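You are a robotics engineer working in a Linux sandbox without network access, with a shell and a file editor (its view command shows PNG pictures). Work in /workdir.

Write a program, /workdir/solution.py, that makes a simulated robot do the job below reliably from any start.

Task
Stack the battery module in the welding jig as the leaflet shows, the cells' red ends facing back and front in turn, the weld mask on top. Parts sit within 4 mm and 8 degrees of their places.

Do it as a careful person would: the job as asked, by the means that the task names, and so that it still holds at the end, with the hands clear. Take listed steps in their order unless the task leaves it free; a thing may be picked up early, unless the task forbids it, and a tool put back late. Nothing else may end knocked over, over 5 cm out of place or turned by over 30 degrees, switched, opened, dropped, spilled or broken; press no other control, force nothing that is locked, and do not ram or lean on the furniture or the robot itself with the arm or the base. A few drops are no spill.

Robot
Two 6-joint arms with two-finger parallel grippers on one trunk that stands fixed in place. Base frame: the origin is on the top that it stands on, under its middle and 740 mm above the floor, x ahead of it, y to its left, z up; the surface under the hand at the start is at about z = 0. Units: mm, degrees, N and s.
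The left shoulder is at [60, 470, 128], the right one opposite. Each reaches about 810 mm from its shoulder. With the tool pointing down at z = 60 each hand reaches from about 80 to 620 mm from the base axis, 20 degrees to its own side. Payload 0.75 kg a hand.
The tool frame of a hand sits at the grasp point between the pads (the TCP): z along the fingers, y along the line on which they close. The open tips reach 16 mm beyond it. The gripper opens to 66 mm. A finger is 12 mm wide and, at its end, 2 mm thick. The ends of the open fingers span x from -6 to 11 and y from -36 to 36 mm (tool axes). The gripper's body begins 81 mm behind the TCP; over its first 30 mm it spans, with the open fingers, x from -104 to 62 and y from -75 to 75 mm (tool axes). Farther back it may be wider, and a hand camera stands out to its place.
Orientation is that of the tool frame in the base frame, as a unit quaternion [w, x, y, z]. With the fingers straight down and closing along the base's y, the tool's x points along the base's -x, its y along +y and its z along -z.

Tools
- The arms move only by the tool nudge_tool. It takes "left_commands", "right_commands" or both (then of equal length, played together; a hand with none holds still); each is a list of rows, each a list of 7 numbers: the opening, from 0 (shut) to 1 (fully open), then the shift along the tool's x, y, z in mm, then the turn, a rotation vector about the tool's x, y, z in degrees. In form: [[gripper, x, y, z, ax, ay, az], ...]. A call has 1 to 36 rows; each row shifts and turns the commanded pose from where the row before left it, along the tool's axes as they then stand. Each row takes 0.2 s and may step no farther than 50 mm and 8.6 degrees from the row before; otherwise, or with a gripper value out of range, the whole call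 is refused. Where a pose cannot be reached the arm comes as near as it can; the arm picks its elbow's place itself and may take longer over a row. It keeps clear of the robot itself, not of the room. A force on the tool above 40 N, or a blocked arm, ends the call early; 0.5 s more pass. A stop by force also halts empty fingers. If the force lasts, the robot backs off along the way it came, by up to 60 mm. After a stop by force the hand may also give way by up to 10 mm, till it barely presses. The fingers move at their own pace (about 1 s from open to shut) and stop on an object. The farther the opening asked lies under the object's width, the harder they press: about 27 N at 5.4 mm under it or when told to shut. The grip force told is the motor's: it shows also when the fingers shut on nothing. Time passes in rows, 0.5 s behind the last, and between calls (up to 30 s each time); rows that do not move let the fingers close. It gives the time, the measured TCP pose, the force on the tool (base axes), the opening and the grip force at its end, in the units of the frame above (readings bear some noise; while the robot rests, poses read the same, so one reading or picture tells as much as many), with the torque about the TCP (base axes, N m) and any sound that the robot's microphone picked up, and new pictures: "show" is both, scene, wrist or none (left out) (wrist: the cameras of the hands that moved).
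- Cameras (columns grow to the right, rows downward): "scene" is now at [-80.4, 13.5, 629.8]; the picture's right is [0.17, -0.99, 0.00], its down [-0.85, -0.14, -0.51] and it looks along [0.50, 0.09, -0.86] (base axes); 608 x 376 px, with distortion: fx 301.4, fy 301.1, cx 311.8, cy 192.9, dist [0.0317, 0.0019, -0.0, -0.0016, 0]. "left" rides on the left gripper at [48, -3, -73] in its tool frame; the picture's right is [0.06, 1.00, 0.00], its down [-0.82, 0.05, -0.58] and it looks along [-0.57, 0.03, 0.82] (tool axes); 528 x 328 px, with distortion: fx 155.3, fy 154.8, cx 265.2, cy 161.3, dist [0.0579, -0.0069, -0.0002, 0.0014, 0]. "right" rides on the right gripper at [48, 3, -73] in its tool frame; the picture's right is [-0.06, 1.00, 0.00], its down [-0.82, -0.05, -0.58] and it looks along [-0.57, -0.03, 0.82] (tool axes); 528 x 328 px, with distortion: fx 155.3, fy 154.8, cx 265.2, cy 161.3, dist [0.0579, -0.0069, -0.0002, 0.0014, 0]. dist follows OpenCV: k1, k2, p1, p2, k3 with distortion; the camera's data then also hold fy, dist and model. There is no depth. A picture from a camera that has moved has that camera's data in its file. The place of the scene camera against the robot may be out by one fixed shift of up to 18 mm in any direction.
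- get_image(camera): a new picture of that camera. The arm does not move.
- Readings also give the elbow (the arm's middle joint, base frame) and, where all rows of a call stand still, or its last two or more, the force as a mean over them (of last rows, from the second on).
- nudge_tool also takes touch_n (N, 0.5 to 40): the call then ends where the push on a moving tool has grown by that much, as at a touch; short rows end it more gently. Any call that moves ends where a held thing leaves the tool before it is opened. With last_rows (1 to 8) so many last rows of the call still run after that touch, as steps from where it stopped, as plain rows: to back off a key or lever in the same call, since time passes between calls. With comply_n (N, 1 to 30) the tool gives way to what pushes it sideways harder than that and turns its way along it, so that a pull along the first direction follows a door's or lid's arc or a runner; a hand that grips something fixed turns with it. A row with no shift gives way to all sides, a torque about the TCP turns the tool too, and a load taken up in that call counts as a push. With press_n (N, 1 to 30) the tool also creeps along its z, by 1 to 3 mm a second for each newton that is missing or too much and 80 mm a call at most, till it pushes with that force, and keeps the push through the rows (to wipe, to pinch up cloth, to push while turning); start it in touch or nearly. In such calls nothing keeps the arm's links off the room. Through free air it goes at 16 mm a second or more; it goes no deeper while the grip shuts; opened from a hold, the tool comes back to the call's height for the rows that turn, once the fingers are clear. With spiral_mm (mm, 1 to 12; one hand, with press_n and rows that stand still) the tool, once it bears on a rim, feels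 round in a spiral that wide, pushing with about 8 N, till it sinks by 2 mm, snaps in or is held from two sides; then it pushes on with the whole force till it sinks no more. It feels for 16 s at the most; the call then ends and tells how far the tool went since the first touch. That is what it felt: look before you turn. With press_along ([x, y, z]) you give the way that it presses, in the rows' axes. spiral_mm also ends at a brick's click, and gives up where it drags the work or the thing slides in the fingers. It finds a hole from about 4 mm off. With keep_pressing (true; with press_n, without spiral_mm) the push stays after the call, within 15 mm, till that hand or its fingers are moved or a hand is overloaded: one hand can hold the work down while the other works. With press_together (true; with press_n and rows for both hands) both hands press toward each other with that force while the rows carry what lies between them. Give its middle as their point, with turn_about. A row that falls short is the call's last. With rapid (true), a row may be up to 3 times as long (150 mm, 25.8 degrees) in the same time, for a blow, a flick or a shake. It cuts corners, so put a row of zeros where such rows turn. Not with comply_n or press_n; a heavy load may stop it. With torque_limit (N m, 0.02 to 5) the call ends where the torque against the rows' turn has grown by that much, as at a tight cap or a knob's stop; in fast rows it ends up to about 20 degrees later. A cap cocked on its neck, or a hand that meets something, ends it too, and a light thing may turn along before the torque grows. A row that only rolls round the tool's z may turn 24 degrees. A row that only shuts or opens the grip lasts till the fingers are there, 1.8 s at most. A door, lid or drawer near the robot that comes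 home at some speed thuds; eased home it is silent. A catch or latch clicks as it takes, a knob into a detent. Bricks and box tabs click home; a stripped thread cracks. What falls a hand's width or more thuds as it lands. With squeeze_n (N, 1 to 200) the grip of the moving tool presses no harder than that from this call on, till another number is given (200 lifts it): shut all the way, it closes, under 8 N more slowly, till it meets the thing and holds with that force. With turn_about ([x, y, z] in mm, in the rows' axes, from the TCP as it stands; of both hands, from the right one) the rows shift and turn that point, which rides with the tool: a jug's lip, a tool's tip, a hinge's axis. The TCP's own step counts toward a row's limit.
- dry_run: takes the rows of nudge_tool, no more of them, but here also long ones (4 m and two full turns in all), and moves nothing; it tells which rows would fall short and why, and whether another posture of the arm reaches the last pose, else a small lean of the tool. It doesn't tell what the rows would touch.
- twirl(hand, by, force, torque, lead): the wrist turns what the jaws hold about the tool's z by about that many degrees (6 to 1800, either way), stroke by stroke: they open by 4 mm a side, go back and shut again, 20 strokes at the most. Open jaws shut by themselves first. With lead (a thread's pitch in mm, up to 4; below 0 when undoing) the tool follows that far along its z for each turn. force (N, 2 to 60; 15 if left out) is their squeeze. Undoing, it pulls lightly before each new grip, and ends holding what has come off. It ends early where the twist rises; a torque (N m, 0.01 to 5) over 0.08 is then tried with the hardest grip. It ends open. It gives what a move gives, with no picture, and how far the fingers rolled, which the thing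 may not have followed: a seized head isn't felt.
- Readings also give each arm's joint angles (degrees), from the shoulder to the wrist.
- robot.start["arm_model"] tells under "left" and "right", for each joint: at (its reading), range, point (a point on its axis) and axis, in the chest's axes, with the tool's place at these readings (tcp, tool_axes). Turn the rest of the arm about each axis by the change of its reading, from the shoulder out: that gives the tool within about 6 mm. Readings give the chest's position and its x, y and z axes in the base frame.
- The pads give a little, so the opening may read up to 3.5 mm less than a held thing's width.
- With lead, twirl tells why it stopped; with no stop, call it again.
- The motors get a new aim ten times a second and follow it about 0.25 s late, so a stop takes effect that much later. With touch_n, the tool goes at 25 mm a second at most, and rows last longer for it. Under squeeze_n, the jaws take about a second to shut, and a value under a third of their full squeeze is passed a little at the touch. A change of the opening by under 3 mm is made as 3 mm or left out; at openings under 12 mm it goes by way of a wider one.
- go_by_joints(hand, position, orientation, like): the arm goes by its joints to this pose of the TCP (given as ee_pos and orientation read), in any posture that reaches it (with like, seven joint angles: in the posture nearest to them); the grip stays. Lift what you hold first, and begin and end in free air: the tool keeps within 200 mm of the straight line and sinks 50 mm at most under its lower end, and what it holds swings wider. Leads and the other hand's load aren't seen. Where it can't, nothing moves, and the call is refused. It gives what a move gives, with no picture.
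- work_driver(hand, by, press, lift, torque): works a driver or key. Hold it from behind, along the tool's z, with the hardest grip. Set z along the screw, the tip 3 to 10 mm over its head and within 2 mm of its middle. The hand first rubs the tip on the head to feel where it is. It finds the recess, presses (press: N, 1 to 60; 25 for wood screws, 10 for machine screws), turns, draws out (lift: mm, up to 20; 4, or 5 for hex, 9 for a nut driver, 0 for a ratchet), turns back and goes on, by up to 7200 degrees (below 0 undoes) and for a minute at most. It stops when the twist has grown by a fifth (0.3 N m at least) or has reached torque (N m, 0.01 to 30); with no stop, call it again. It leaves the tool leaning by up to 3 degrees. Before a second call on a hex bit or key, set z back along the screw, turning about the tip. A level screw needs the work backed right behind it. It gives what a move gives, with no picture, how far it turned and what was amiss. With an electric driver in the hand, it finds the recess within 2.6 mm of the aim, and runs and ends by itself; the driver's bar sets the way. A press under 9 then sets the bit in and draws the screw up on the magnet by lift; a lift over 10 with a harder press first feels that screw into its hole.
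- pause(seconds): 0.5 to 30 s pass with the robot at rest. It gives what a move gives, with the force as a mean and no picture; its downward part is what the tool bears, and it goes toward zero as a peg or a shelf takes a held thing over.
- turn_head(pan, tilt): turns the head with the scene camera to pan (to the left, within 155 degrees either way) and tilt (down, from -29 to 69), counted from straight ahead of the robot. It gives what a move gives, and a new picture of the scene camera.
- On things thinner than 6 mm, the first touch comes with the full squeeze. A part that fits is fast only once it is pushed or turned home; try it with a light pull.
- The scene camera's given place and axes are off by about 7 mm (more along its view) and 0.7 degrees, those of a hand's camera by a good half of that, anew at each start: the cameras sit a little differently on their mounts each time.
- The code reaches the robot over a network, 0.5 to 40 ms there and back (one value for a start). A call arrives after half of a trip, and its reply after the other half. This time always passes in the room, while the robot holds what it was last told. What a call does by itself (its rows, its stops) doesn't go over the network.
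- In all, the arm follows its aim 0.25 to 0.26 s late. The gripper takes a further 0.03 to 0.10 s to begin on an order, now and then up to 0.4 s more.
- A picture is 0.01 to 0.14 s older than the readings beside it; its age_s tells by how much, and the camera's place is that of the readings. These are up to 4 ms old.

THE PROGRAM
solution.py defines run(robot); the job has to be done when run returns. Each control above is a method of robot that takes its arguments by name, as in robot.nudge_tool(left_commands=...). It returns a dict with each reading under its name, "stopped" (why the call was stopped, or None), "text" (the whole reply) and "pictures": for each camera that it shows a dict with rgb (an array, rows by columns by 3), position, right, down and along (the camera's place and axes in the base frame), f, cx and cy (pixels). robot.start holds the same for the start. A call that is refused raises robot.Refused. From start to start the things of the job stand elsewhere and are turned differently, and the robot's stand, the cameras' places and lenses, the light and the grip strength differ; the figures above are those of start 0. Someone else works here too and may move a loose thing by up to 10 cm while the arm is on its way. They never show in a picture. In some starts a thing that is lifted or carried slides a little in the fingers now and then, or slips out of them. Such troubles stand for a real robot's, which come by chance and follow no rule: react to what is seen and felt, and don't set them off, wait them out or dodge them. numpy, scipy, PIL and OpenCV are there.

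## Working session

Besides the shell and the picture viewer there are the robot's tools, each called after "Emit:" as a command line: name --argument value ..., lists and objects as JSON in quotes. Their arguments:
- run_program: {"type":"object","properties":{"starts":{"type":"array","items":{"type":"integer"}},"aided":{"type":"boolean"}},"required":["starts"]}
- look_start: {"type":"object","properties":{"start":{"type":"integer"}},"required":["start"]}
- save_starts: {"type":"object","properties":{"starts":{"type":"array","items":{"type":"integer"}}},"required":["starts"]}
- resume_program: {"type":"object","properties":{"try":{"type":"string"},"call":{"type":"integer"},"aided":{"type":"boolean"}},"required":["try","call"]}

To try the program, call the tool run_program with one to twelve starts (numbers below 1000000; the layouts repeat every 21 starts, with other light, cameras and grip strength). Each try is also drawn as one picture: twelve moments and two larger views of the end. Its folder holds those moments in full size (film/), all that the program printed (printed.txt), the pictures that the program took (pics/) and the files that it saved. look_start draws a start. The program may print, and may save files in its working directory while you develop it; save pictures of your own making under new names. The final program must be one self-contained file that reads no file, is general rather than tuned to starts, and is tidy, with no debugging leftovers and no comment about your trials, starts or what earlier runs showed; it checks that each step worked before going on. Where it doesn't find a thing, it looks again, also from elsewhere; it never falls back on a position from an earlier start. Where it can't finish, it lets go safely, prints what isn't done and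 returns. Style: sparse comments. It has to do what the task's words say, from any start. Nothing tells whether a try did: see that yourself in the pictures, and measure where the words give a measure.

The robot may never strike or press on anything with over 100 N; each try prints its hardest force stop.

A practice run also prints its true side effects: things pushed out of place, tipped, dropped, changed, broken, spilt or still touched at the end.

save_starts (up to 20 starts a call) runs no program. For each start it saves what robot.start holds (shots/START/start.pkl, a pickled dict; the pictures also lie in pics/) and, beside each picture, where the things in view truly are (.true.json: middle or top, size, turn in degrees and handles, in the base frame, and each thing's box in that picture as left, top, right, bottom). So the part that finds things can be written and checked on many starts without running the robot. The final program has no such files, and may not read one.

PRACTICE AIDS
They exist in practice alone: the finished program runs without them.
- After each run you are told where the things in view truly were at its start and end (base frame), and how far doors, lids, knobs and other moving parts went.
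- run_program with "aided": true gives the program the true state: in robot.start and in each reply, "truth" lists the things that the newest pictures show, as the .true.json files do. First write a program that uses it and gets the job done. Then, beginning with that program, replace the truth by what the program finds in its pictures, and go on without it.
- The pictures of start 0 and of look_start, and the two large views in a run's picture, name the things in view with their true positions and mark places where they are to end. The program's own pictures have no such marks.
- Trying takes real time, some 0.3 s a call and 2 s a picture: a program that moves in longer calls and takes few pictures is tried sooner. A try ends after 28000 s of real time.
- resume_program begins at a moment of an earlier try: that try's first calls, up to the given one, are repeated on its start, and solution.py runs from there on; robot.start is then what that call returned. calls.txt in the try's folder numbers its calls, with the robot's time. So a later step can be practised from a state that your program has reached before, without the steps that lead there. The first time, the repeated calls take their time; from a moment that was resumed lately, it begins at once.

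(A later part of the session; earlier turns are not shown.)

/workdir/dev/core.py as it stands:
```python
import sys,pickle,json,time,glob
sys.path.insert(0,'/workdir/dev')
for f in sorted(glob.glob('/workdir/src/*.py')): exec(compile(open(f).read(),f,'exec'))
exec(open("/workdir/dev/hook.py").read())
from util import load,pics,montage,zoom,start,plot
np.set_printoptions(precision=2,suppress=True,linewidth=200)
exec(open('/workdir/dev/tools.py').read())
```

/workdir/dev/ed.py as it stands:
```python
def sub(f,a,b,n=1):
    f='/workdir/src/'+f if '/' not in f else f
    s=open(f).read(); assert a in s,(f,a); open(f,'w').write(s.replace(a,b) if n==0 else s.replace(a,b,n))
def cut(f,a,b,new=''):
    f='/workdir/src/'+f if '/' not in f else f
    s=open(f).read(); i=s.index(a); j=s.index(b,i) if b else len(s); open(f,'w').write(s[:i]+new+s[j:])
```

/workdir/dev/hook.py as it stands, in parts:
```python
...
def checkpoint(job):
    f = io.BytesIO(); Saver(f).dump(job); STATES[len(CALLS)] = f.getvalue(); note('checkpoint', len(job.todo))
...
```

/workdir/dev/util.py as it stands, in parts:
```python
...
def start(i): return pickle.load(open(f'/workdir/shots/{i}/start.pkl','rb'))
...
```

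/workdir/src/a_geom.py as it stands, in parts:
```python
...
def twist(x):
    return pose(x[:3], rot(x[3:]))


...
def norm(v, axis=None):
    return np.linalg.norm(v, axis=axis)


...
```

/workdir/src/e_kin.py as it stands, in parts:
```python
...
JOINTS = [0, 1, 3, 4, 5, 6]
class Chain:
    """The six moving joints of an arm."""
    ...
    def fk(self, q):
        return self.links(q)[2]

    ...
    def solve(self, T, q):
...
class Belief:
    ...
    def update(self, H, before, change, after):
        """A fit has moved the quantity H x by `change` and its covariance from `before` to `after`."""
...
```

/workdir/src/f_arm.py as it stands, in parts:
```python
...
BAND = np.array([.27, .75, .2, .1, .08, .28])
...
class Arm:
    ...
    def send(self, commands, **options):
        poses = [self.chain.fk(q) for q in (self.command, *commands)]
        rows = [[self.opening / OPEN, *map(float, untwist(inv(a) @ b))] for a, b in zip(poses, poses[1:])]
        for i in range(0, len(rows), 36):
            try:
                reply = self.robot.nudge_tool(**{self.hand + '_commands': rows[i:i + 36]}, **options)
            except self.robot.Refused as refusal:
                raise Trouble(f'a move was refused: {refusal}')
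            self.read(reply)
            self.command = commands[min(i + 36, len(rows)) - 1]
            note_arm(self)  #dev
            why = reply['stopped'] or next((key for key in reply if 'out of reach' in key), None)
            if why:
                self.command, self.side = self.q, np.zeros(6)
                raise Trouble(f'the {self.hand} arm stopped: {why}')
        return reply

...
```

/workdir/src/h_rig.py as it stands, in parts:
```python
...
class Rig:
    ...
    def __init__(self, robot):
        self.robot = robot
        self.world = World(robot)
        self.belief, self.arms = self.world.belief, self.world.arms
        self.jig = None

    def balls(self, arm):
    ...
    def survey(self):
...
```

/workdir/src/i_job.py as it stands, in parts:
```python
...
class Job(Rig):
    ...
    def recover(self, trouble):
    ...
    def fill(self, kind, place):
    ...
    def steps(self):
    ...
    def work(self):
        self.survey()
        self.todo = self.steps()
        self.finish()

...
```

```bash
cd /workdir; cat src/i_job.py
```

```text
# ---------------------------------------------------------------- the job

class Place:
    """Where a part is to be put: its pose in the base, and the rims it passes on the way down.

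    A rim is its height over the seat and the edges of the part's underside that may be tipped in first."""

    def __init__(self, base, T, rims=()):
        self.base, self.T, self.rims = base, T, rims
        self.height = rims[0][0] if rims else 0


class Setting:
    """Putting down the part that an arm holds."""

    def __init__(self, job, arm, place, turn):
        self.job, self.world, self.arm, self.thing, self.place = job, job.world, arm, arm.held, place
        self.turn = pose(R=place.T[:3, :3]) @ pose(yaw=turn)

    def seat(self):
        return self.job.seat(self.place) @ pose(R=self.place.T[:3, :3].T)

    def tool(self, height=0, motion=np.eye(4)):
        return self.seat() @ raised(motion, height) @ self.turn @ inv(self.world.belief[self.thing])

    def point(self, edge=(0, 0, 0)):
        return apply(self.world.belief[self.thing] @ inv(self.turn), edge)

    def height(self):
        return (inv(self.seat()) @ self.world.where(self.thing))[2, 3]

    def highest(self):
        """The height of the highest corner of the underside."""
        return apply(inv(self.seat()) @ self.world.where(self.thing), self.thing.shape.foot)[:, 2].max()

    def look(self):
        view = self.arm.look()
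        self.job.check_held(self.arm, view)
        if self.place.base:
            self.world.see(view, self.place.base, .35)

    def hover(self, height):
        self.arm.move(self.tool(height), 8)
        self.arm.touching = False
        self.look()

    def peck(self, rim, shift):
        """Hovers just over the rim and dips."""
        for _ in range(2):
            ready = self.arm.settle(self.tool(rim + 2.5, pose(shift)), self.point(), across=.55, turn=.7, tries=6)
            if ready:
                break
        note('  peck', ready, self.arm.miss(self.tool(rim + 2.5), self.point()))  #dev
        self.arm.plunge(self.height() - rim + 6, self.point())

    def tip_in(self, rim, edge):
        """Dips one edge in, slides it against its wall, and rights the part on the way down."""
        edge = np.array(edge, float)
        way = edge / norm(edge)

        def tool(tilt, offset, depth):
            R = rot(np.cross([0, 0, 1], way) * tilt * np.degrees(2 / norm(edge)))
            return self.tool(rim - depth, pose(edge + offset * way, R) @ pose(-edge))

        path = [tool(*step) for step in ((1, -3, -3), (1, -3, 2), (1, 2.5, 2.2), (.6, 2.5, 5), (0, 2, 10), (0, 0, 14))]
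        if any(self.arm.joints_for(T, self.arm.q) is None for T in path):
            return self.peck(rim, (0, 0, 0))
        self.arm.move(path[0], 6)
        self.arm.settle(path[0], self.point(edge), across=1.5, height=2, turn=1.5, tries=3)
        self.arm.settle(path[1], self.point(edge), across=1.5, height=.8, turn=1.5, tries=3)
        note('  tipped', self.arm.miss(path[1], self.point(edge)))  #dev
        self.arm.travel(self.arm.line(path[1], path[2]), 3)
        self.arm.touching = True
        note('  slid', self.arm.miss(path[1], self.point(edge)))  #dev
        self.arm.travel([q for a, b in zip(path[2:], path[3:]) for q in self.arm.line(a, b)], 4)

    def enter(self, rim, edges):
        shifts = [(0, 0, 0)] * 3 + [(0, .7, 0), (0, -.7, 0), (.7, 0, 0), (-.7, 0, 0), (0, 1.3, 0), (0, -1.3, 0), (0, 0, 0)]
        for attempt, shift in enumerate(shifts):
            self.hover(rim + 6)
            if edges and attempt % 3 < 2:
                self.tip_in(rim, edges[attempt % len(edges)])
            else:
                self.peck(rim, shift)
            if self.height() < rim - 2:
                self.look()
            note('entry', rim, attempt, self.height() - rim, self.highest() - rim, self.arm.miss(self.tool(self.height()), self.point()))  #dev
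            if self.highest() < rim - 1.5:
                return
        raise Trouble(f'the {self.thing.kind} does not go in')

    def sink(self):
        """Goes down to the seat by stages, and gives up where the part catches."""
        while self.height() > 12:
            goal = max(self.height() - 18, 4)
            self.arm.move(self.tool(goal), 6)
            miss = self.arm.miss(self.tool(goal), self.point())
            note('  sink', goal, miss)  #dev
            if miss[2] < -5 or norm(miss[:2]) > 7:
                return False
        for shift in ((0, 0, 0), (0, 0, 0), (0, 2, 0), (0, -2, 0), (2, 0, 0), (-2, 0, 0)):
            self.arm.move(self.tool(-3, pose(shift)), 4)
            self.arm.touching = True
            self.look()
            note('seat', self.height(), self.highest(), self.arm.miss(self.tool(), self.point()))  #dev
            if self.height() < 1.3 and self.highest() < 2.3:
                return True
            self.arm.move(self.tool(self.height() + 2), 4)
        return self.highest() < 3.5

    def lower(self):
        for _ in range(3):
            for rim, edges in self.place.rims:
                self.enter(rim, edges)
            if self.sink():
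                return self.arm.relax()
        raise Trouble(f'the {self.thing.kind} does not go down')


class Job(Rig):

    # ---- planning

    def seat(self, place):
        return self.belief[place.base] @ place.T if place.base else place.T

    def access(self, arm, tool, rise, width, room):
        """The cost of coming straight down to a pose of the tool."""
        balls, q, cost = hand_balls(width), None, 0.0
        for height in (0, rise / 2, rise):
            q = arm.joints_for(raised(tool, height), q)
            if q is None or q[2] < 20:
                return np.inf
            gap = room.clearance(raised(tool, height), balls, floor=False)
            if gap < 1.5:
                return np.inf
            margin = np.minimum(q - arm.chain.low, arm.chain.high - q).min()
            cost = max(cost, max(0, 42 - q[2]) ** 2 / 60 + max(0, 8 - margin) / 2 + max(0, 5 - gap))
        return cost

    @staticmethod
    def depth(thing, grip):
        """How far the fingertips reach down the thing."""
        return thing.shape.top - apply(grip.T, TIPS)[2]

    def takes(self, thing, start, skew=False):
        """Ways to take a thing at the pose `start`: cost, arm and grip."""
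        room = Room(self.world, [thing])
        ways = [(grip.cost + self.access(arm, flat(start) @ grip.approach, self.depth(thing, grip) + 30, grip.gap, room)
                 + norm(start[:2, 3] - arm.shoulder[:2]) / 100 + 3 * thing.failed.count((arm, grip)), arm, grip)
                for arm in self.arms for grip in thing.shape.grips if bool(grip.skew) == skew]
        return sorted((way for way in ways if way[0] < np.inf), key=lambda way: way[0])

    def plan(self, thing, takes, place):
        """The best of these ways to carry a thing to a place: cost, thing, arm, grip, and the turn of one that has no front."""
        room, best = Room(self.world, [thing]), (np.inf,)
        for cost, arm, grip in takes:
            for turn in range(0, 360, thing.shape.period) if cost < best[0] else ():
                total = cost + self.access(arm, self.seat(place) @ pose(yaw=turn) @ grip.T, place.height + 18, grip.release, room)
                if total < best[0]:
                    best = total, thing, arm, grip, turn
        return best

    def stops(self, thing):
        """Places where one hand may leave a thing for the other, the best first."""
        world = self.world
        if thing.kind == 'plate':
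            taken = [self.belief[t][1, 3] for t in world.known() if t.base is self.jig and t is not thing]
            free = sorted((y for y in SLOTS if all(abs(y - other) > 10 for other in taken)), key=lambda y: abs(y + self.belief[self.jig][1, 3]))
            yield from (Place(self.jig, pose([0, y, FLOOR]), [(WALL_TOP - FLOOR, ())]) for y in free)
            return
        room, balls = Room(world, [thing]), shape_balls(thing.shape)
        spots = [(x, y) for x in range(60, 441, 20) for y in range(-160, 161, 20)]
        spots.sort(key=lambda p: np.hypot(p[0] - 60, abs(p[1]) + 470))
        for margin, stride in ((40, 1), (20, 3)):
            poses = (pose([x, y, 0], yaw=yaw) for x, y in spots[::stride] for yaw in range(0, thing.shape.period, 45))
            yield from itertools.islice((Place(None, T) for T in poses if room.clearance(T, balls, floor=False) >= margin), 80)

    # ---- handling

    def sight(self, arm, thing, doubt):
        view = arm.look()
        if thing.base and not self.world.see(view, thing.base, .35) and thing.base is not self.jig:
            return False
        return self.world.see(view, thing, doubt=spread(doubt))

    def check_held(self, arm, view):
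        """Makes sure that the fingers still have their thing, and sees how it sits in them."""
        if arm.width < arm.grip.least:
            raise Trouble(f'the {arm.held.kind} slipped out')
        return self.world.see_held(view, arm.held)

    def pick(self, arm, thing, grip):
        world, depth = self.world, self.depth(thing, grip)

        def tool(height=0):
            return raised(flat(world.where(thing)) @ grip.approach, height)

        thing.failed.append((arm, grip))
        arm.opening = grip.gap
        self.go(arm, tool(depth + 30))
        if not self.sight(arm, thing, [1.5, 1.5, .3, .1, .1, 1.5]):
            raise Missing(thing)
        arm.move(tool(depth + 8))
        if not self.sight(arm, thing, [.3, .3, .1, 0, 0, .3]):
            raise Missing(thing)
        arm.settle(tool(depth + 5), across=1.2, height=2.5, turn=1.2)
        arm.move(tool(1), 8)
        arm.settle(tool(), across=.9, height=.9, turn=.8)
        note('grip miss', arm.miss(tool(), TIPS))  #dev
        arm.set_opening(0)
        note('width', arm.width)  #dev
        if not grip.least < arm.width < grip.thick + 2 + grip.skew / 4:
            raise Trouble(f'the fingers did not get the {thing.kind}')
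        rims = [(thing.base.shape.top - thing.base.shape.holds[2], ())] if thing.base and thing.base.shape.holds else ()
        thing.haunts = [thing.place or Place(thing.base, flat(self.belief[thing]), rims)]
        miss = untwist(inv(PADS) @ inv(arm.tool()) @ world.where(thing) @ grip.approach @ PADS) * [1, 0, 1, 0, 1, 0]
        held = PADS @ twist(miss) @ inv(PADS) @ inv(grip.T)
        self.belief.set(thing, held, spread([1, .2, .8, .5 + grip.skew / 5, 1.5, .6 + grip.skew / 3], inv(held) @ PADS))
        thing.holder, thing.base, arm.held, arm.grip = arm, None, thing, grip
        arm.move(raised(arm.tool(), 35), 8)
        if not self.check_held(arm, arm.look()):
            note('held thing not seen')  #dev

    def put(self, arm, place, turn=0):
        thing, setting = arm.held, Setting(self, arm, place, turn)
        thing.haunts = [place, *thing.haunts[-1:]]
        self.go(arm, setting.tool(place.height + 18))
        setting.look()
        setting.lower()
        arm.set_opening(arm.grip.release)
        thing.holder, arm.held, thing.place, thing.failed = None, None, place, []
        sigmas = [.8, .8, 1.2, .7, .7, 1] if place.base else [2, 2, .5, .2, .2, 2 + arm.grip.skew / 3]
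        self.world.locate(thing, place.T @ pose(yaw=turn), sigmas, place.base)
        arm.move(raised(arm.tool(), self.depth(thing, arm.grip) + 20), 8)
        seen = self.sight(arm, thing, [0] * 6) or self.sight(arm, thing, [3, 3, 4, 3, 3, 4])
        note('placed', thing.kind, seen, untwist(inv(place.T @ pose(yaw=turn)) @ self.belief[thing]))  #dev
        if not seen:
            raise Missing(thing)

    def carry(self, plan, place):
        _, thing, arm, grip, turn = plan
        note('carry', thing.kind, arm.hand, plan[0], untwist(place.T), 'lean', tilt_of(grip.T @ pose(R=DOWN)), grip.thick, grip.skew)  #dev
        self.pick(arm, thing, grip)
        self.put(arm, place, turn)

    def sits(self, thing, place):
        miss = untwist(inv(self.seat(place)) @ self.world.where(thing))
        return norm(miss[:3]) < 3 and np.hypot(norm(miss[3:5]), wrap(miss[5], thing.shape.period)) < 5

    def bring(self, things, place):
        """Carries one of the things to the place, or, where no hand can do so well, to a stop on the way."""
        world = self.world
        takes = {t: self.takes(t, world.where(t)) for t in things}
        direct = min((self.plan(t, takes[t], place) for t in things), key=lambda plan: plan[0])
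        for thing in sorted(things, key=lambda t: takes[t][0][0] if takes[t] else np.inf) if direct[0] > 14 else ():
            ways = takes[thing] or self.takes(thing, world.where(thing), skew=True)
            for stop in self.stops(thing) if ways else ():
                first = self.plan(thing, ways, stop)
                if first[0] < min(direct[0], ways[0][0] + 10) and self.plan(thing, self.takes(thing, self.seat(stop)), place)[0] < 13:
                    return self.carry(first, stop)
        if direct[0] == np.inf:
            raise Trouble(f'no hand can bring the {things[0].kind} to its place')
        self.carry(direct, place)

    def set_down(self, arm):
        """Puts what an arm holds back where it came from, or on a free spot."""
        thing, room, tries = arm.held, Room(self.world), 0
        for place in itertools.chain(thing.haunts[-1:], self.stops(thing)):
            for turn in range(0, 360, thing.shape.period):
                if self.access(arm, Setting(self, arm, place, turn).tool(), place.height + 18, arm.grip.release, room) < np.inf:
                    try:
                        return self.put(arm, place, turn)
                    except Trouble:
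                        tries += 1
                        if not arm.held or tries > 2:
                            raise
                        self.back_off(arm)

    def back_off(self, arm):
        """Lifts a hand straight up, till it and its load are clear."""
        arm.relax()
        if arm.held and arm.width < arm.grip.least:
            thing, T = arm.held, self.world.where(arm.held)
            thing.holder = arm.held = thing.place = None
            self.world.locate(thing, T, ROUGH)
            thing.lost = True
        if not arm.held and arm.opening == 0:
            arm.set_opening(min(OPEN, arm.width + 10))
        for _ in range(8):
            T = raised(arm.tool(), 20)
            if Room(self.world).clearance(arm.tool(), self.balls(arm)) > 12 or arm.joints_for(T, arm.q) is None:
                break
            arm.move(T, 8)

    def recover(self, trouble):
        for arm in self.arms:
            if not arm.parked:
                self.back_off(arm)
            if arm.held:
                self.set_down(arm)
        if isinstance(trouble, Missing):
            thing, base = trouble.thing, trouble.thing.base
            if base and base.shape.holds:
                view = self.close_view(self.world.where(base)[:3, 3], (240, 280, 320))
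                if not (view and self.world.see(view, base, doubt=spread([3, 3, 0, 0, 0, 2]))):
                    thing = base
            if base and thing is not base:
                thing.haunts.insert(0, thing.place or Place(base, self.belief[thing]))
            thing.lost = True

    def refind(self, thing):
        """Looks for a lost thing in the places where it may have settled, then everywhere."""
        world, last = self.world, self.world.where(thing)[:3, 3]
        for place in (p for p in thing.haunts if p.base and norm(self.seat(p)[:2, 3] - last[:2]) < 60):
            view = self.close_view(apply(self.seat(place), [0, 0, thing.shape.top]), (150, 180, 210, 250))
            if view:
                world.see(view, place.base, .35)
                world.locate(thing, place.T, [3, 3, 3, 2, 2, 3], place.base)
                thing.lost, thing.place = not world.see(view, thing), place
                if not thing.lost:
                    return
        thing.haunts, thing.place = [], None
        self.search([thing], last if last.any() else None)

    def fill(self, kind, place):
        world, failures = self.world, 0
        for _ in range(14):
            try:
                wanted = [t for t in world.things if t.kind == kind and not t.done]
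                for thing in world.things:
                    if thing.lost and (thing.shape.holds and any(t.base is thing for t in wanted) or thing in wanted and thing.haunts):
                        self.refind(thing)
                if not any(t in world.known() for t in wanted):
                    self.refind(wanted[0])
                things = [t for t in wanted if t in world.known()]
                if not things:
                    raise Trouble(f'no {kind} was found')
                there = [t for t in things if t.place is place]
                if there and self.sits(there[0], place):
                    there[0].done = True
                    return
                self.bring(there or things, place)
            except Trouble as trouble:
                note('TROUBLE', trouble)  #dev
                failures += 1
                self.recover(trouble)
                if failures > 5:
                    raise
        raise Trouble(f'the {kind} does not sit right')

    def steps(self):
        def at(x, y, z, rims, yaw=0):
            return Place(self.jig, pose([x, y, z], yaw=yaw), rims)

        def cell(k):
            top = (108, [(0, np.sign(BAYS[k]) * 14, 0)]) if k in (0, 5) else (102, [(0, 14, 0), (0, -14, 0)])
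            return at(0, BAYS[k], FLOOR, [top, (WALL_TOP - FLOOR, [(28, 0, 0), (-28, 0, 0)])], 180 * (k % 2))

        def link(x, y):
            return at(x, y, FLOOR + 113.2, [(6.8, ())])

        side = np.sign(self.belief[next(t for t in self.world.things if t.kind == 'rack')][1, 3])
        return [*(('plate', at(0, y, FLOOR, [(WALL_TOP - FLOOR, ())])) for y in SLOTS * -side),
                *(('cell', cell(k)) for k in (0, 2, 4, 1, 3, 5)),
                ('carrier', at(0, 0, FLOOR + 108.6, [(39.4, ())])),
                *(('link', link(STUD_X, y)) for y in SLOTS[::2]),
                *(('link', link(-STUD_X, y)) for y in SLOTS[1::2]),
                ('black link', link(-STUD_X, 3 * PITCH)), ('red link', link(-STUD_X, -3 * PITCH)),
                ('mask', at(0, 0, FLOOR + 115.2, [(16.4, ())]))]

    def work(self):
        self.survey()
        self.todo = self.steps()
        self.finish()

    def finish(self):
        while self.todo:
            checkpoint(self)  #dev
            self.fill(*self.todo[0])
            self.todo.pop(0)
        for arm in self.arms:
            self.park(arm)


def run(robot):
    Job(robot).work()
```

```bash
cd /workdir; cat dev/fake.py dev/t_plan.py dev/pall.sh dev/hook.py dev/n.sh dev/ed.py
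```

```text
from core import *
class Fake:
    """ideal arms, blind: for testing the planning"""
    class Refused(Exception): pass
    def __init__(s,i):
        s.start=start(i);s.d={k:v for k,v in s.start.items()};s.n=0
        s.ch={h:Chain(s.start['arm_model'][h],np.array(s.start['chest position'],float)) for h in('left','right')}
        s.q={h:np.array(s.start[h+'_joint angles'])[JOINTS] for h in s.ch};s.rows=0;s.thick=0
    def nudge_tool(s,show=None,**k):
        for h in s.ch:
            for r in k.get(h+'_commands',[]):
                assert norm(r[1:4])<=50 and norm(r[4:])<=8.6,r
                q=s.ch[h].solve(s.ch[h].fk(s.q[h])@twist(np.array(r[1:])),s.q[h]);assert q is not None
                s.q[h]=q;T=s.ch[h].fk(q);x,y,z,w=Rotation.from_matrix(T[:3,:3]).as_quat();s.rows+=1
                s.d.update({h+'_ee_pos':T[:3,3],h+'_orientation':[w,x,y,z],h+'_joint angles':np.insert(q,2,0),h+'_gripper_width':max(r[0]*66,s.thick)})
        s.n+=1
        return dict(s.d)
    def turn_head(s,**k): return dict(s.d)
from fake import *
def truth(i):
    out=[]
    for c in('scene','left','right'):
        for t in json.load(open(f'/workdir/shots/{i}/pics/000_{c}.true.json'))['things']:
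            if t['centre'] not in [o['centre'] for o in out]: out.append(t)
    return out
import core
core.checkpoint=lambda job:None
def one(i):
    NOTES.clear();r=Fake(i);job=Job(r);w=job.world
    real=World.see
    World.see=lambda self,view,thing,*a,**k: real(self,view,thing,*a,**k) if isinstance(view.source,Head) else True
    World.see_held=lambda *a:True
    Arm.look=lambda self:type('V',(),dict(source=self))()
    def search(things,near=None):
        for t in truth(i):
            k={'cell link':'link','black end lug':'black link','red end lug':'red link'}.get(t['name'])
            th=next((x for x in things if x.lost and x.kind==k),None)
            if th: w.locate(th,pose([*t['centre'][:2],0],yaw=t['yaw']+90),ROUGH)
    job.search=search
    oc=job.carry;out=[]
    def carry(o,p):
        job.cur=p;r.thick=o[3].thick;out.append(f"{o[1].kind[:2]}{o[2].hand[0]}{'' if p is job.todo[0][1] else '*'}{o[0]:.0f}/{tilt_of(o[3].T@pose(R=DOWN)):.0f}{'x' if o[3].thick==14.8 else ''}{'s' if o[3].skew else ''}");oc(o,p)
    job.carry=carry;t=time.time();ob=job.fill
    def recover(tr): raise tr
    job.recover=recover;job.search=lambda things,near=None:search(things) if len(things)>1 else None
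    def fill(k,p):
        try: ob(k,p)
        except Trouble as e:
            if 'was found' in str(e): return
            if 'no hand' in str(e): out.append('!!'+k);return
            raise
    job.fill=fill
    try: job.work()
    except Trouble as e: out.append(str(e));traceback.print_exc(limit=-3)
    World.see=real
    print(i,untwist(job.belief[job.jig])[:2].round(),' '.join(o for o in out if not re.match(r'(pl|ce|li|ca|ma)[lr]\d/0',o)),'calls',r.n,int(time.time()-t),'s',flush=True)
    return job
import re
if __name__=='__main__':
    for i in map(int,sys.argv[1:]): one(i)
cd /workdir/dev; export OMP_NUM_THREADS=1 OPENBLAS_NUM_THREADS=1
(timeout 560 python t_plan.py $1 > /tmp/p1.txt 2>&1 & timeout 560 python t_plan.py $2 > /tmp/p2.txt 2>&1; wait; cat /tmp/p1.txt /tmp/p2.txt | grep -v '^ ' | grep -v Trace| cut -c1-260)
import pickle, time, traceback, os
np.set_printoptions(precision=1, suppress=True, linewidth=200)
CALLS, NOTES, FITS, ARMS = [], [], [], []
def note(*a):
    s = f'{len(CALLS)} ' + ' '.join(f'{x:.2f}' if isinstance(x, (float, np.floating)) else str(x) for x in a)
    NOTES.append(s)
def note_fit(view, thing, fit):
    d = untwist(inv(fit.guess) @ fit.T)
    r = dict(call=view.call, cam=getattr(view.source, 'hand', 'scene'), kind=thing.kind, held=bool(thing.holder), score=fit.score, seen=fit.seen, T=fit.T, guess=fit.guess,
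             prior=fit.prior, cov=fit.cov, C=view.T.copy(), width=view.width, mount=view.mount, others=[(next(k for k, v in SHAPES.items() if v is s), T) for s, T in fit.others],
             hidden=np.packbits(view.hidden))
    if hasattr(fit, 'edges'): r.update(uv=fit.edges.uv.astype('float32'), offset=fit.offset.astype('float32'))
    FITS.append(r)
    note('  fit', len(FITS) - 1, thing.kind, 'held' if thing.holder else '', fit.score, int(fit.seen), d, 'chi', float(np.sqrt(d @ np.linalg.solve(fit.prior, d))))
def note_arm(arm):
    ARMS.append(dict(call=len(CALLS), hand=arm.hand, q=arm.q.copy(), command=np.array(arm.command), side=arm.side.copy(), band=arm.band.copy(), tool=arm.tool()))
import io
class Saver(pickle.Pickler):
    def persistent_id(self, o):
        if isinstance(o, type) and globals().get(o.__name__) is o: return ('cls', o.__name__)
        if isinstance(o, Shape): return ('shape', next(k for k, v in SHAPES.items() if v is o))
        if isinstance(o, Recorder) or type(o).__name__ == 'Fake': return ('robot', 0)
def checkpoint(job):
    f = io.BytesIO(); Saver(f).dump(job); STATES[len(CALLS)] = f.getvalue(); note('checkpoint', len(job.todo))
def restore(data, robot):
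    class Loader(pickle.Unpickler):
        def persistent_load(self, p): return globals()[p[1]] if p[0] == 'cls' else SHAPES[p[1]] if p[0] == 'shape' else robot
    return Loader(io.BytesIO(data)).load()
STATES = {}
class Recorder:
    def __init__(self, robot):
        self.inner, self.start, self.Refused = robot, robot.start, robot.Refused
    def __getattr__(self, name):
        f = getattr(self.inner, name)
        def call(**k):
            r = f(**k)
            d = {a: b for a, b in r.items() if a not in ('pictures',)}
            d['pictures'] = {c: {a: b for a, b in p.items() if a != 'rgb'} for c, p in r.get('pictures', {}).items()}
            CALLS.append((name, k, d))
            if r['stopped']: note('STOPPED', r['stopped'])
            return r
        return call
def dev_run(robot, main):
    t = time.time(); c = time.process_time()
    try:
        main(Recorder(robot))
    except Exception:
        note(traceback.format_exc()); print(traceback.format_exc()[-120:])
    print('calls', len(CALLS), 'wall', int(time.time() - t), 'cpu', int(time.process_time() - c))
    open('notes.txt', 'w').write('\n'.join(NOTES) + '\n')
    start = dict(robot.start); start['pictures'] = {c: {a: b for a, b in p.items() if a != 'rgb'} for c, p in start.get('pictures', {}).items()}
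    pickle.dump(dict(calls=CALLS, fits=FITS, arms=ARMS, start=start, states=STATES), open('log.pkl', 'wb'))
# n.sh run from to [exclude-regex]
awk -v a=${2:-0} -v b=${3:-99999} '$1+0>=a && $1+0<=b && $1 ~ /^[0-9]+$/' /workdir/runs/$1/notes.txt | grep -vE "${4:- try |  fit }" | sed -E 's/  +/ /g; s/\[ /[/g; s/ \]/]/g' | cut -c1-${W:-130}
def sub(f,a,b,n=1):
    f='/workdir/src/'+f if '/' not in f else f
    s=open(f).read(); assert a in s,(f,a); open(f,'w').write(s.replace(a,b) if n==0 else s.replace(a,b,n))
def cut(f,a,b,new=''):
    f='/workdir/src/'+f if '/' not in f else f
    s=open(f).read(); i=s.index(a); j=s.index(b,i) if b else len(s); open(f,'w').write(s[:i]+new+s[j:])
```

View /workdir/start0/pics/000_scene.png

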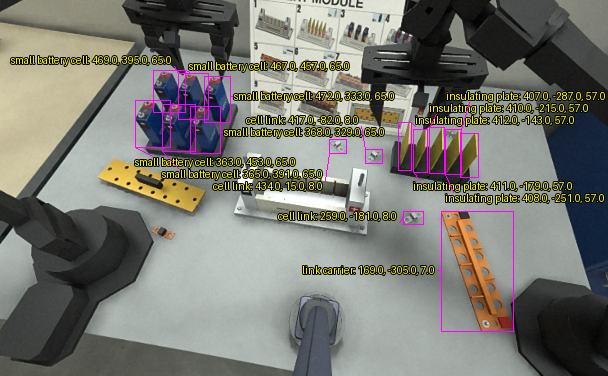

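```bash
cd /workdir; cat > dev/fake.py <<'E'
from core import *
class Fake:
    """arms with a band of friction, blind: for testing the planning"""
    class Refused(Exception): pass
    def __init__(s,i):
        s.start=start(i);s.d={k:v for k,v in s.start.items()};s.n=0
        s.ch={h:Chain(s.start['arm_model'][h],np.array(s.start['chest position'],float)) for h in('left','right')}
        s.q={h:np.array(s.start[h+'_joint angles'])[JOINTS] for h in s.ch};s.c=dict(s.q);s.rows=0;s.thick=0
    def nudge_tool(s,show=None,**k):
        for h in s.ch:
            for r in k.get(h+'_commands',[]):
                assert norm(r[1:4])<=50 and norm(r[4:])<=8.6,r
                c=s.ch[h].solve(s.ch[h].fk(s.c[h])@twist(np.array(r[1:])),s.c[h]);assert c is not None
                s.c[h]=c;q=s.q[h]=np.clip(s.q[h],c-BAND,c+BAND)
                T=s.ch[h].fk(q);x,y,z,w=Rotation.from_matrix(T[:3,:3]).as_quat();s.rows+=1
                s.d.update({h+'_ee_pos':T[:3,3],h+'_orientation':[w,x,y,z],h+'_joint angles':np.insert(q,2,0),h+'_gripper_width':max(r[0]*66,s.thick)})
        s.n+=1
        return dict(s.d,stopped=None,pictures={})
    def turn_head(s,**k): return dict(s.d)
E
bash dev/pall.sh "0 1 2" "10 11 12"
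```

```text
0 [247.  86.] plr*4/0 plr*4/0 plr*4/0 plr7/10 car6/10 lil8/10 lil10/30 lir*10/10 lil7/10 calls 425 29 s
1 [206. -82.] cel8/10 cel*4/0 cel10/18 cel*5/0 lir6/10 mal4/10 calls 374 25 s
2 [192. -15.] cel7/10 cel10/18 lil*16/30xs calls 366 23 s
10 [243. -25.] cel9/18 cel7/10 cel*4/0 lir11/20 calls 362 23 s
11 [248. -19.] plr5/10 cel9/18 cel7/10 cel*4/0 lir6/10 lir8/10 lir8/10 calls 362 23 s
12 [253. -32.] cel10/18 cel9/10 cel*5/0 lir10/30 calls 362 21 s
```

```bash
cd /workdir; cat > /tmp/e.py <<'E'
import sys; sys.path.insert(0,'/workdir/dev')
from ed import *
cut('i_job.py','    def work(self):',None,'''    def work(self):
        self.survey()
        self.todo = self.steps()
        self.finish()

    def finish(self):
        while self.todo:
            checkpoint(self)  #dev
            self.fill(*self.todo[0])
            self.todo.pop(0)

    def withdraw(self):
        """Leaves both hands empty and clear."""
        for arm in self.arms:
            for step in (self.back_off, self.set_down, self.back_off, self.park):
                try:
                    if not arm.parked and (arm.held or step != self.set_down):
                        step(arm)
                except Trouble as trouble:
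                    print(f'While withdrawing, {trouble}.')


def run(robot):
    job = Job(robot)
    try:
        job.work()
    except Trouble as trouble:
        left = ', '.join(kind for kind, _ in job.todo) or 'all parts'
        print(f'Stopped because {trouble}. Not placed: {left}.')
    job.withdraw()
''')
sub('h_rig.py','        self.jig = None\n','        self.jig, self.todo = None, []\n')
sub('i_job.py','''        world, failures = self.world, 0
        for _ in range(14):
            try:
''','''        world, failures, pending = self.world, 0, None
        for _ in range(16):
            try:
                if pending:
                    self.recover(pending)
                    pending = None
''')
sub('i_job.py','''                failures += 1
                self.recover(trouble)
                if failures > 5:
''','''                failures, pending = failures + 1, trouble
                if failures > 6:
''')
sub('f_arm.py','''                self.command, self.side = self.q, np.zeros(6)
''','''                self.command, self.side, self.touching = self.q, np.zeros(6), False
''')
E
python /tmp/e.py; python build.py; cat dev/tools.py | head -60; cat dev/sf.py; cat dev/core.py | head -30
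```

```text
1837 lines
def draw(view,fits,s=3,crop=None,guess=False):
    im=np.clip(view.rgb,0,255).astype('uint8').copy()
    im[view.hidden>0]=im[view.hidden>0]//2+np.array([0,50,0],'uint8')
    im=cv2.resize(im,None,fx=s,fy=s,interpolation=cv2.INTER_CUBIC)
    for f in fits:
        if guess:
            for u in Edges(view,f.shape,f.guess,f.others).uv: cv2.circle(im,tuple(np.round((u+.5)*s-.5).astype(int).tolist()),0,(0,255,255),-1)
        if not hasattr(f,'edges'): continue
        for u,r in zip(f.edges.uv,f.offset):
            c=(255,0,0) if np.isnan(r) else (0,200,0) if abs(r)<.5 else (255,0,255)
            cv2.circle(im,tuple(np.round((u+.5)*s-.5).astype(int).tolist()),1,c,-1)
    if crop: im=im[int(crop[1]*s):int((crop[1]+crop[3])*s),int(crop[0]*s):int((crop[0]+crop[2])*s)]
    return im
def geomfit(build,g,free,items,iters=4,verbose=True,reach=2.5):
    """items: list of [view,T,prior,others]; joint refinement of geometry parameters and poses (priors stay at the first T)"""
    counts=[];orig=Shape.count
    def rec(self,n): c=orig(self,n);counts.append(c);return c
    g=dict(g);T0=[it[1] for it in items]
    for it in range(iters):
        counts.clear();Shape.count=rec;S=build(g);dS=[]
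        for k in free:
            c=iter(counts);Shape.count=lambda self,n:next(c)
            dS.append(build({**g,k:g[k]+.01}))
        Shape.count=orig
        H=np.eye(len(free))*.02;b=np.zeros(len(free));fits=[]
        for item,Tp in zip(items,T0):
            v,T,prior,others=item[:4]
            f=Fit(v,S,Tp,prior,others,wide=True);fits.append(f)
            if f.score<.15: continue
            item[1]=f.T;e=Edges(v,S,f.T,others);d,sure=e.match(np.full(len(e.uv),reach if it<iters-2 else 1.5))
            Jg=[]
            for s2 in dS:
                dX=(s2.point-S.point)[e.idx]/.01;dr=(s2.radius-S.radius)[e.idx]/.01
                rad=S.radius[e.idx];dX=dX+(e.X-S.point[e.idx])*(dr/np.where(rad==0,1,rad))[:,None]
                Jg.append((e.J[:,:3]*dX).sum(1))
            Jg=np.array(Jg).T;w=e.weight*sure/(1+(d/.6)**2);w*=min(1,150/w.sum())/.49
            info=np.linalg.inv(prior+1e-8*np.eye(6));x0=untwist(inv(Tp)@f.T)
            A=e.J.T@(e.J*w[:,None])+info;B=e.J.T@(Jg*w[:,None])
            H+=Jg.T@(Jg*w[:,None])-B.T@np.linalg.solve(A,B);b+=Jg.T@(w*d)-B.T@np.linalg.solve(A,e.J.T@(w*d)-info@x0)
        x=np.linalg.solve(H,b);sd=np.sqrt(np.diag(np.linalg.inv(H)))
        for k,dx in zip(free,x): g[k]+=dx
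        if verbose and it in(0,iters-1): print(' '.join(f'{k}={g[k]:.2f}({s:.2f})' for k,s in zip(free,sd)));print('  scores',np.array([f.score for f in fits]))
    return g,fits
def views():
    out={}
    for k,d in pickle.load(open('/workdir/dev/views.pkl','rb')).items():
        v=View.__new__(View);v.__dict__=d;out[k]=v
    return out
def ortho(v,T,z,w,h,s):
    """top-down resampling about frame T at height z; image right=-y, up=+x"""
    a,b=np.meshgrid(-(np.arange(w*s)/s-w/2),-(np.arange(h*s)/s-h/2));X=apply(T,np.stack([b,a,a*0+z],-1))
    im=np.clip(cv2.remap(v.rgb,v.pixels(X).astype('float32'),None,cv2.INTER_CUBIC),0,255).astype('uint8')
    for y in range(-(w//20)*10,w//2,10): cv2.line(im,(int((w/2-y)*s),0),(int((w/2-y)*s),10 if y%50 else 20),(255,0,255),1)
    for x in range(-(h//20)*10,h//2,10): cv2.line(im,(0,int((h/2-x)*s)),(10 if x%50 else 20,int((h/2-x)*s)),(255,0,255),1)
    return im
def tri(*obs):
    A=np.zeros((3,3));b=np.zeros(3)
    for v,uv in obs:
        d=v.rays(uv)[0];d/=norm(d);P=np.eye(3)-np.outer(d,d);A+=P;b+=P@v.T[:3,3]
    return np.linalg.solve(A,b)
from core import *
a=sys.argv[1:];k=dict(x.split('=') for x in a if '=' in x)
showfits(a[0],[int(x) for x in a[1:] if '=' not in x],**{n:eval(v) for n,v in k.items()})
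import sys,pickle,json,time,glob
sys.path.insert(0,'/workdir/dev')
for f in sorted(glob.glob('/workdir/src/*.py')): exec(compile(open(f).read(),f,'exec'))
exec(open("/workdir/dev/hook.py").read())
from util import load,pics,montage,zoom,start,plot
np.set_printoptions(precision=2,suppress=True,linewidth=200)
exec(open('/workdir/dev/tools.py').read())
```

Emit:
run_program --starts '[2,3,9]'

```text
start 2: the program ran to its end; ended at 152 s after 51 calls; force stops 1, the hardest at 40 N; side effects: none; picture: runs/016_start2/film.png
truly, at the start (base frame, mm): small battery cell middle [290.0, 306.0, 65.0], turned -87.0 degrees; small battery cell middle [293.0, 244.0, 65.0], turned -87.0 degrees; small battery cell middle [297.0, 182.0, 65.0], turned -87.0 degrees; small battery cell middle [394.0, 312.0, 65.0], turned -87.0 degrees; small battery cell middle [397.0, 250.0, 65.0], turned -87.0 degrees; small battery cell middle [401.0, 188.0, 65.0], turned -87.0 degrees; insulating plate middle [385.0, -238.0, 57.0], turned -93.0 degrees; insulating plate middle [384.0, -274.0, 57.0], turned -93.0 degrees; insulating plate middle [382.0, -310.0, 57.0], turned -93.0 degrees; insulating plate middle [380.0, -346.0, 57.0], turned -93.0 degrees; insulating plate middle [378.0, -382.0, 57.0], turned -93.0 degrees; link carrier middle [109.0, -287.0, 7.0], turned -37.0 degrees; cell link middle [65.0, 48.0, 8.0], turned 91.0 degrees; cell link middle [350.0, 19.0, 8.0], turned 35.0 degrees; cell link middle [55.0, -138.0, 8.0], turned -151.0 degrees; cell link middle [328.0, -57.0, 8.0], turned 162.0 degrees
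truly, at the end (base frame, mm): small battery cell middle [290.0, 306.0, 65.0], turned -87.0 degrees; small battery cell middle [293.0, 244.0, 65.0], turned -87.0 degrees; small battery cell middle [297.0, 182.0, 65.0], turned -87.0 degrees; small battery cell middle [394.0, 312.0, 65.0], turned -87.0 degrees; small battery cell middle [397.0, 250.0, 65.0], turned -87.0 degrees; small battery cell middle [401.0, 188.0, 65.0], turned -87.0 degrees; insulating plate middle [375.0, -250.0, 57.0], turned -91.0 degrees; insulating plate middle [375.0, -287.0, 57.0], turned -91.0 degrees; insulating plate middle [374.0, -322.0, 57.0], turned -91.0 degrees; insulating plate middle [374.0, -358.0, 57.0], turned -91.0 degrees; insulating plate middle [374.0, -394.0, 57.0], turned -91.0 degrees; link carrier middle [109.0, -287.0, 7.0], turned -37.0 degrees; cell link middle [65.0, 48.0, 8.0], turned 91.0 degrees; cell link middle [55.0, -138.0, 8.0], turned -151.0 degrees; cell link middle [288.0, -106.0, 8.0], turned 124.0 degrees; cell link middle [239.0, -501.0, 8.0], turned -156.0 degrees
Stopped because the left arm stopped: stopped in row 22 (left hand): the force on the tool passed its limit at 40 N (the readings are from after the stop); the commanded pose is now the measured one. Not placed: all parts.
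calls 51 wall 108 cpu 12

start 3: the program ran to its end; ended at 1805 s after 1063 calls; force stops 0; side effects: none; picture: runs/016_start3/film.png
truly, at the start (base frame, mm): small battery cell middle [341.0, 406.0, 65.0], turned -93.0 degrees; small battery cell middle [338.0, 344.0, 65.0], turned -93.0 degrees; small battery cell middle [334.0, 282.0, 65.0], turned -93.0 degrees; small battery cell middle [445.0, 400.0, 65.0], turned -93.0 degrees; small battery cell middle [442.0, 338.0, 65.0], turned -93.0 degrees; small battery cell middle [438.0, 276.0, 65.0], turned -93.0 degrees; insulating plate middle [402.0, -177.0, 57.0], turned -88.0 degrees; insulating plate middle [403.0, -213.0, 57.0], turned -88.0 degrees; insulating plate middle [405.0, -249.0, 57.0], turned -88.0 degrees; insulating plate middle [406.0, -285.0, 57.0], turned -88.0 degrees; insulating plate middle [408.0, -321.0, 57.0], turned -88.0 degrees; link carrier middle [201.0, -285.0, 7.0], turned -91.0 degrees; cell link middle [488.0, -261.0, 8.0], turned -132.0 degrees; cell link middle [33.0, -178.0, 8.0], turned -73.0 degrees; cell link middle [316.0, -309.0, 8.0], turned 180.0 degrees; cell link middle [377.0, -16.0, 8.0], turned -33.0 degrees
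truly, at the end (base frame, mm): small battery cell middle [249.0, 100.0, 72.0], turned -90.0 degrees; small battery cell middle [248.0, 36.0, 72.0], turned -90.0 degrees; small battery cell middle [248.0, -28.0, 72.0], turned -90.0 degrees; small battery cell middle [248.0, 69.0, 72.0], turned 90.0 degrees; small battery cell middle [248.0, 5.0, 72.0], turned 90.0 degrees; small battery cell middle [248.0, -61.0, 72.0], turned 90.0 degrees; insulating plate middle [248.0, -45.0, 63.0], turned -90.0 degrees; insulating plate middle [248.0, -12.0, 63.0], turned -90.0 degrees; insulating plate middle [248.0, 52.0, 63.0], turned 90.0 degrees; insulating plate middle [248.0, 85.0, 63.0], turned -90.0 degrees; link carrier middle [248.0, 19.0, 127.0], turned -90.0 degrees; cell link middle [229.0, 52.0, 132.0], turned 90.0 degrees; cell link middle [230.0, -13.0, 132.0], turned 90.0 degrees; cell link middle [265.0, -44.0, 132.0], turned -90.0 degrees; black end lug middle [231.0, 116.0, 132.0], turned -90.0 degrees; red end lug middle [232.0, -77.0, 132.0], turned 90.0 degrees
calls 1063 wall 1516 cpu 90

start 9: the program ran to its end; ended at 1721 s after 979 calls; force stops 6, the hardest at 54 N; side effects: none; picture: runs/016_start9/film.png
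truly, at the start (base frame, mm): small battery cell middle [225.0, 396.0, 65.0], turned -88.0 degrees; small battery cell middle [227.0, 334.0, 65.0], turned -88.0 degrees; small battery cell middle [229.0, 272.0, 65.0], turned -88.0 degrees; small battery cell middle [329.0, 399.0, 65.0], turned -88.0 degrees; small battery cell middle [331.0, 337.0, 65.0], turned -88.0 degrees; small battery cell middle [333.0, 275.0, 65.0], turned -88.0 degrees; insulating plate middle [308.0, -212.0, 57.0], turned -90.0 degrees; insulating plate middle [308.0, -248.0, 57.0], turned -90.0 degrees; insulating plate middle [308.0, -284.0, 57.0], turned -90.0 degrees; insulating plate middle [309.0, -320.0, 57.0], turned -90.0 degrees; insulating plate middle [309.0, -356.0, 57.0], turned -90.0 degrees; link carrier middle [275.0, -476.0, 7.0], turned -12.0 degrees; cell link middle [265.0, 60.0, 8.0], turned 44.0 degrees; cell link middle [426.0, -323.0, 8.0], turned -147.0 degrees; cell link middle [212.0, -189.0, 8.0], turned 103.0 degrees; cell link middle [51.0, -201.0, 8.0], turned 102.0 degrees
truly, at the end (base frame, mm): small battery cell middle [148.0, 101.0, 72.0], turned -90.0 degrees; small battery cell middle [148.0, 37.0, 72.0], turned -90.0 degrees; small battery cell middle [147.0, -28.0, 72.0], turned -90.0 degrees; small battery cell middle [148.0, 69.0, 72.0], turned 90.0 degrees; small battery cell middle [148.0, 5.0, 72.0], turned 90.0 degrees; small battery cell middle [148.0, -60.0, 72.0], turned 90.0 degrees; insulating plate middle [148.0, 52.0, 63.0], turned 90.0 degrees; insulating plate middle [148.0, 85.0, 63.0], turned -90.0 degrees; link carrier middle [148.0, 20.0, 127.0], turned -90.0 degrees; cell link middle [166.0, -45.0, 132.0], turned -90.0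 degrees; cell link middle [130.0, -12.0, 132.0], turned 90.0 degrees; cell link middle [165.0, 22.0, 132.0], turned 89.0 degrees; cell link middle [167.0, 85.0, 132.0], turned 91.0 degrees; cell link middle [130.0, 53.0, 132.0], turned 90.0 degrees; black end lug middle [130.0, 117.0, 132.0], turned -89.0 degrees; red end lug middle [131.0, -77.0, 132.0], turned 88.0 degrees
Stopped because the right arm stopped: stopped in row 7 (right hand): the force on the tool passed its limit at 40 N (the readings are from after the stop); the commanded pose is now the measured one. Not placed: red link, mask.
calls 979 wall 1482 cpu 83
```

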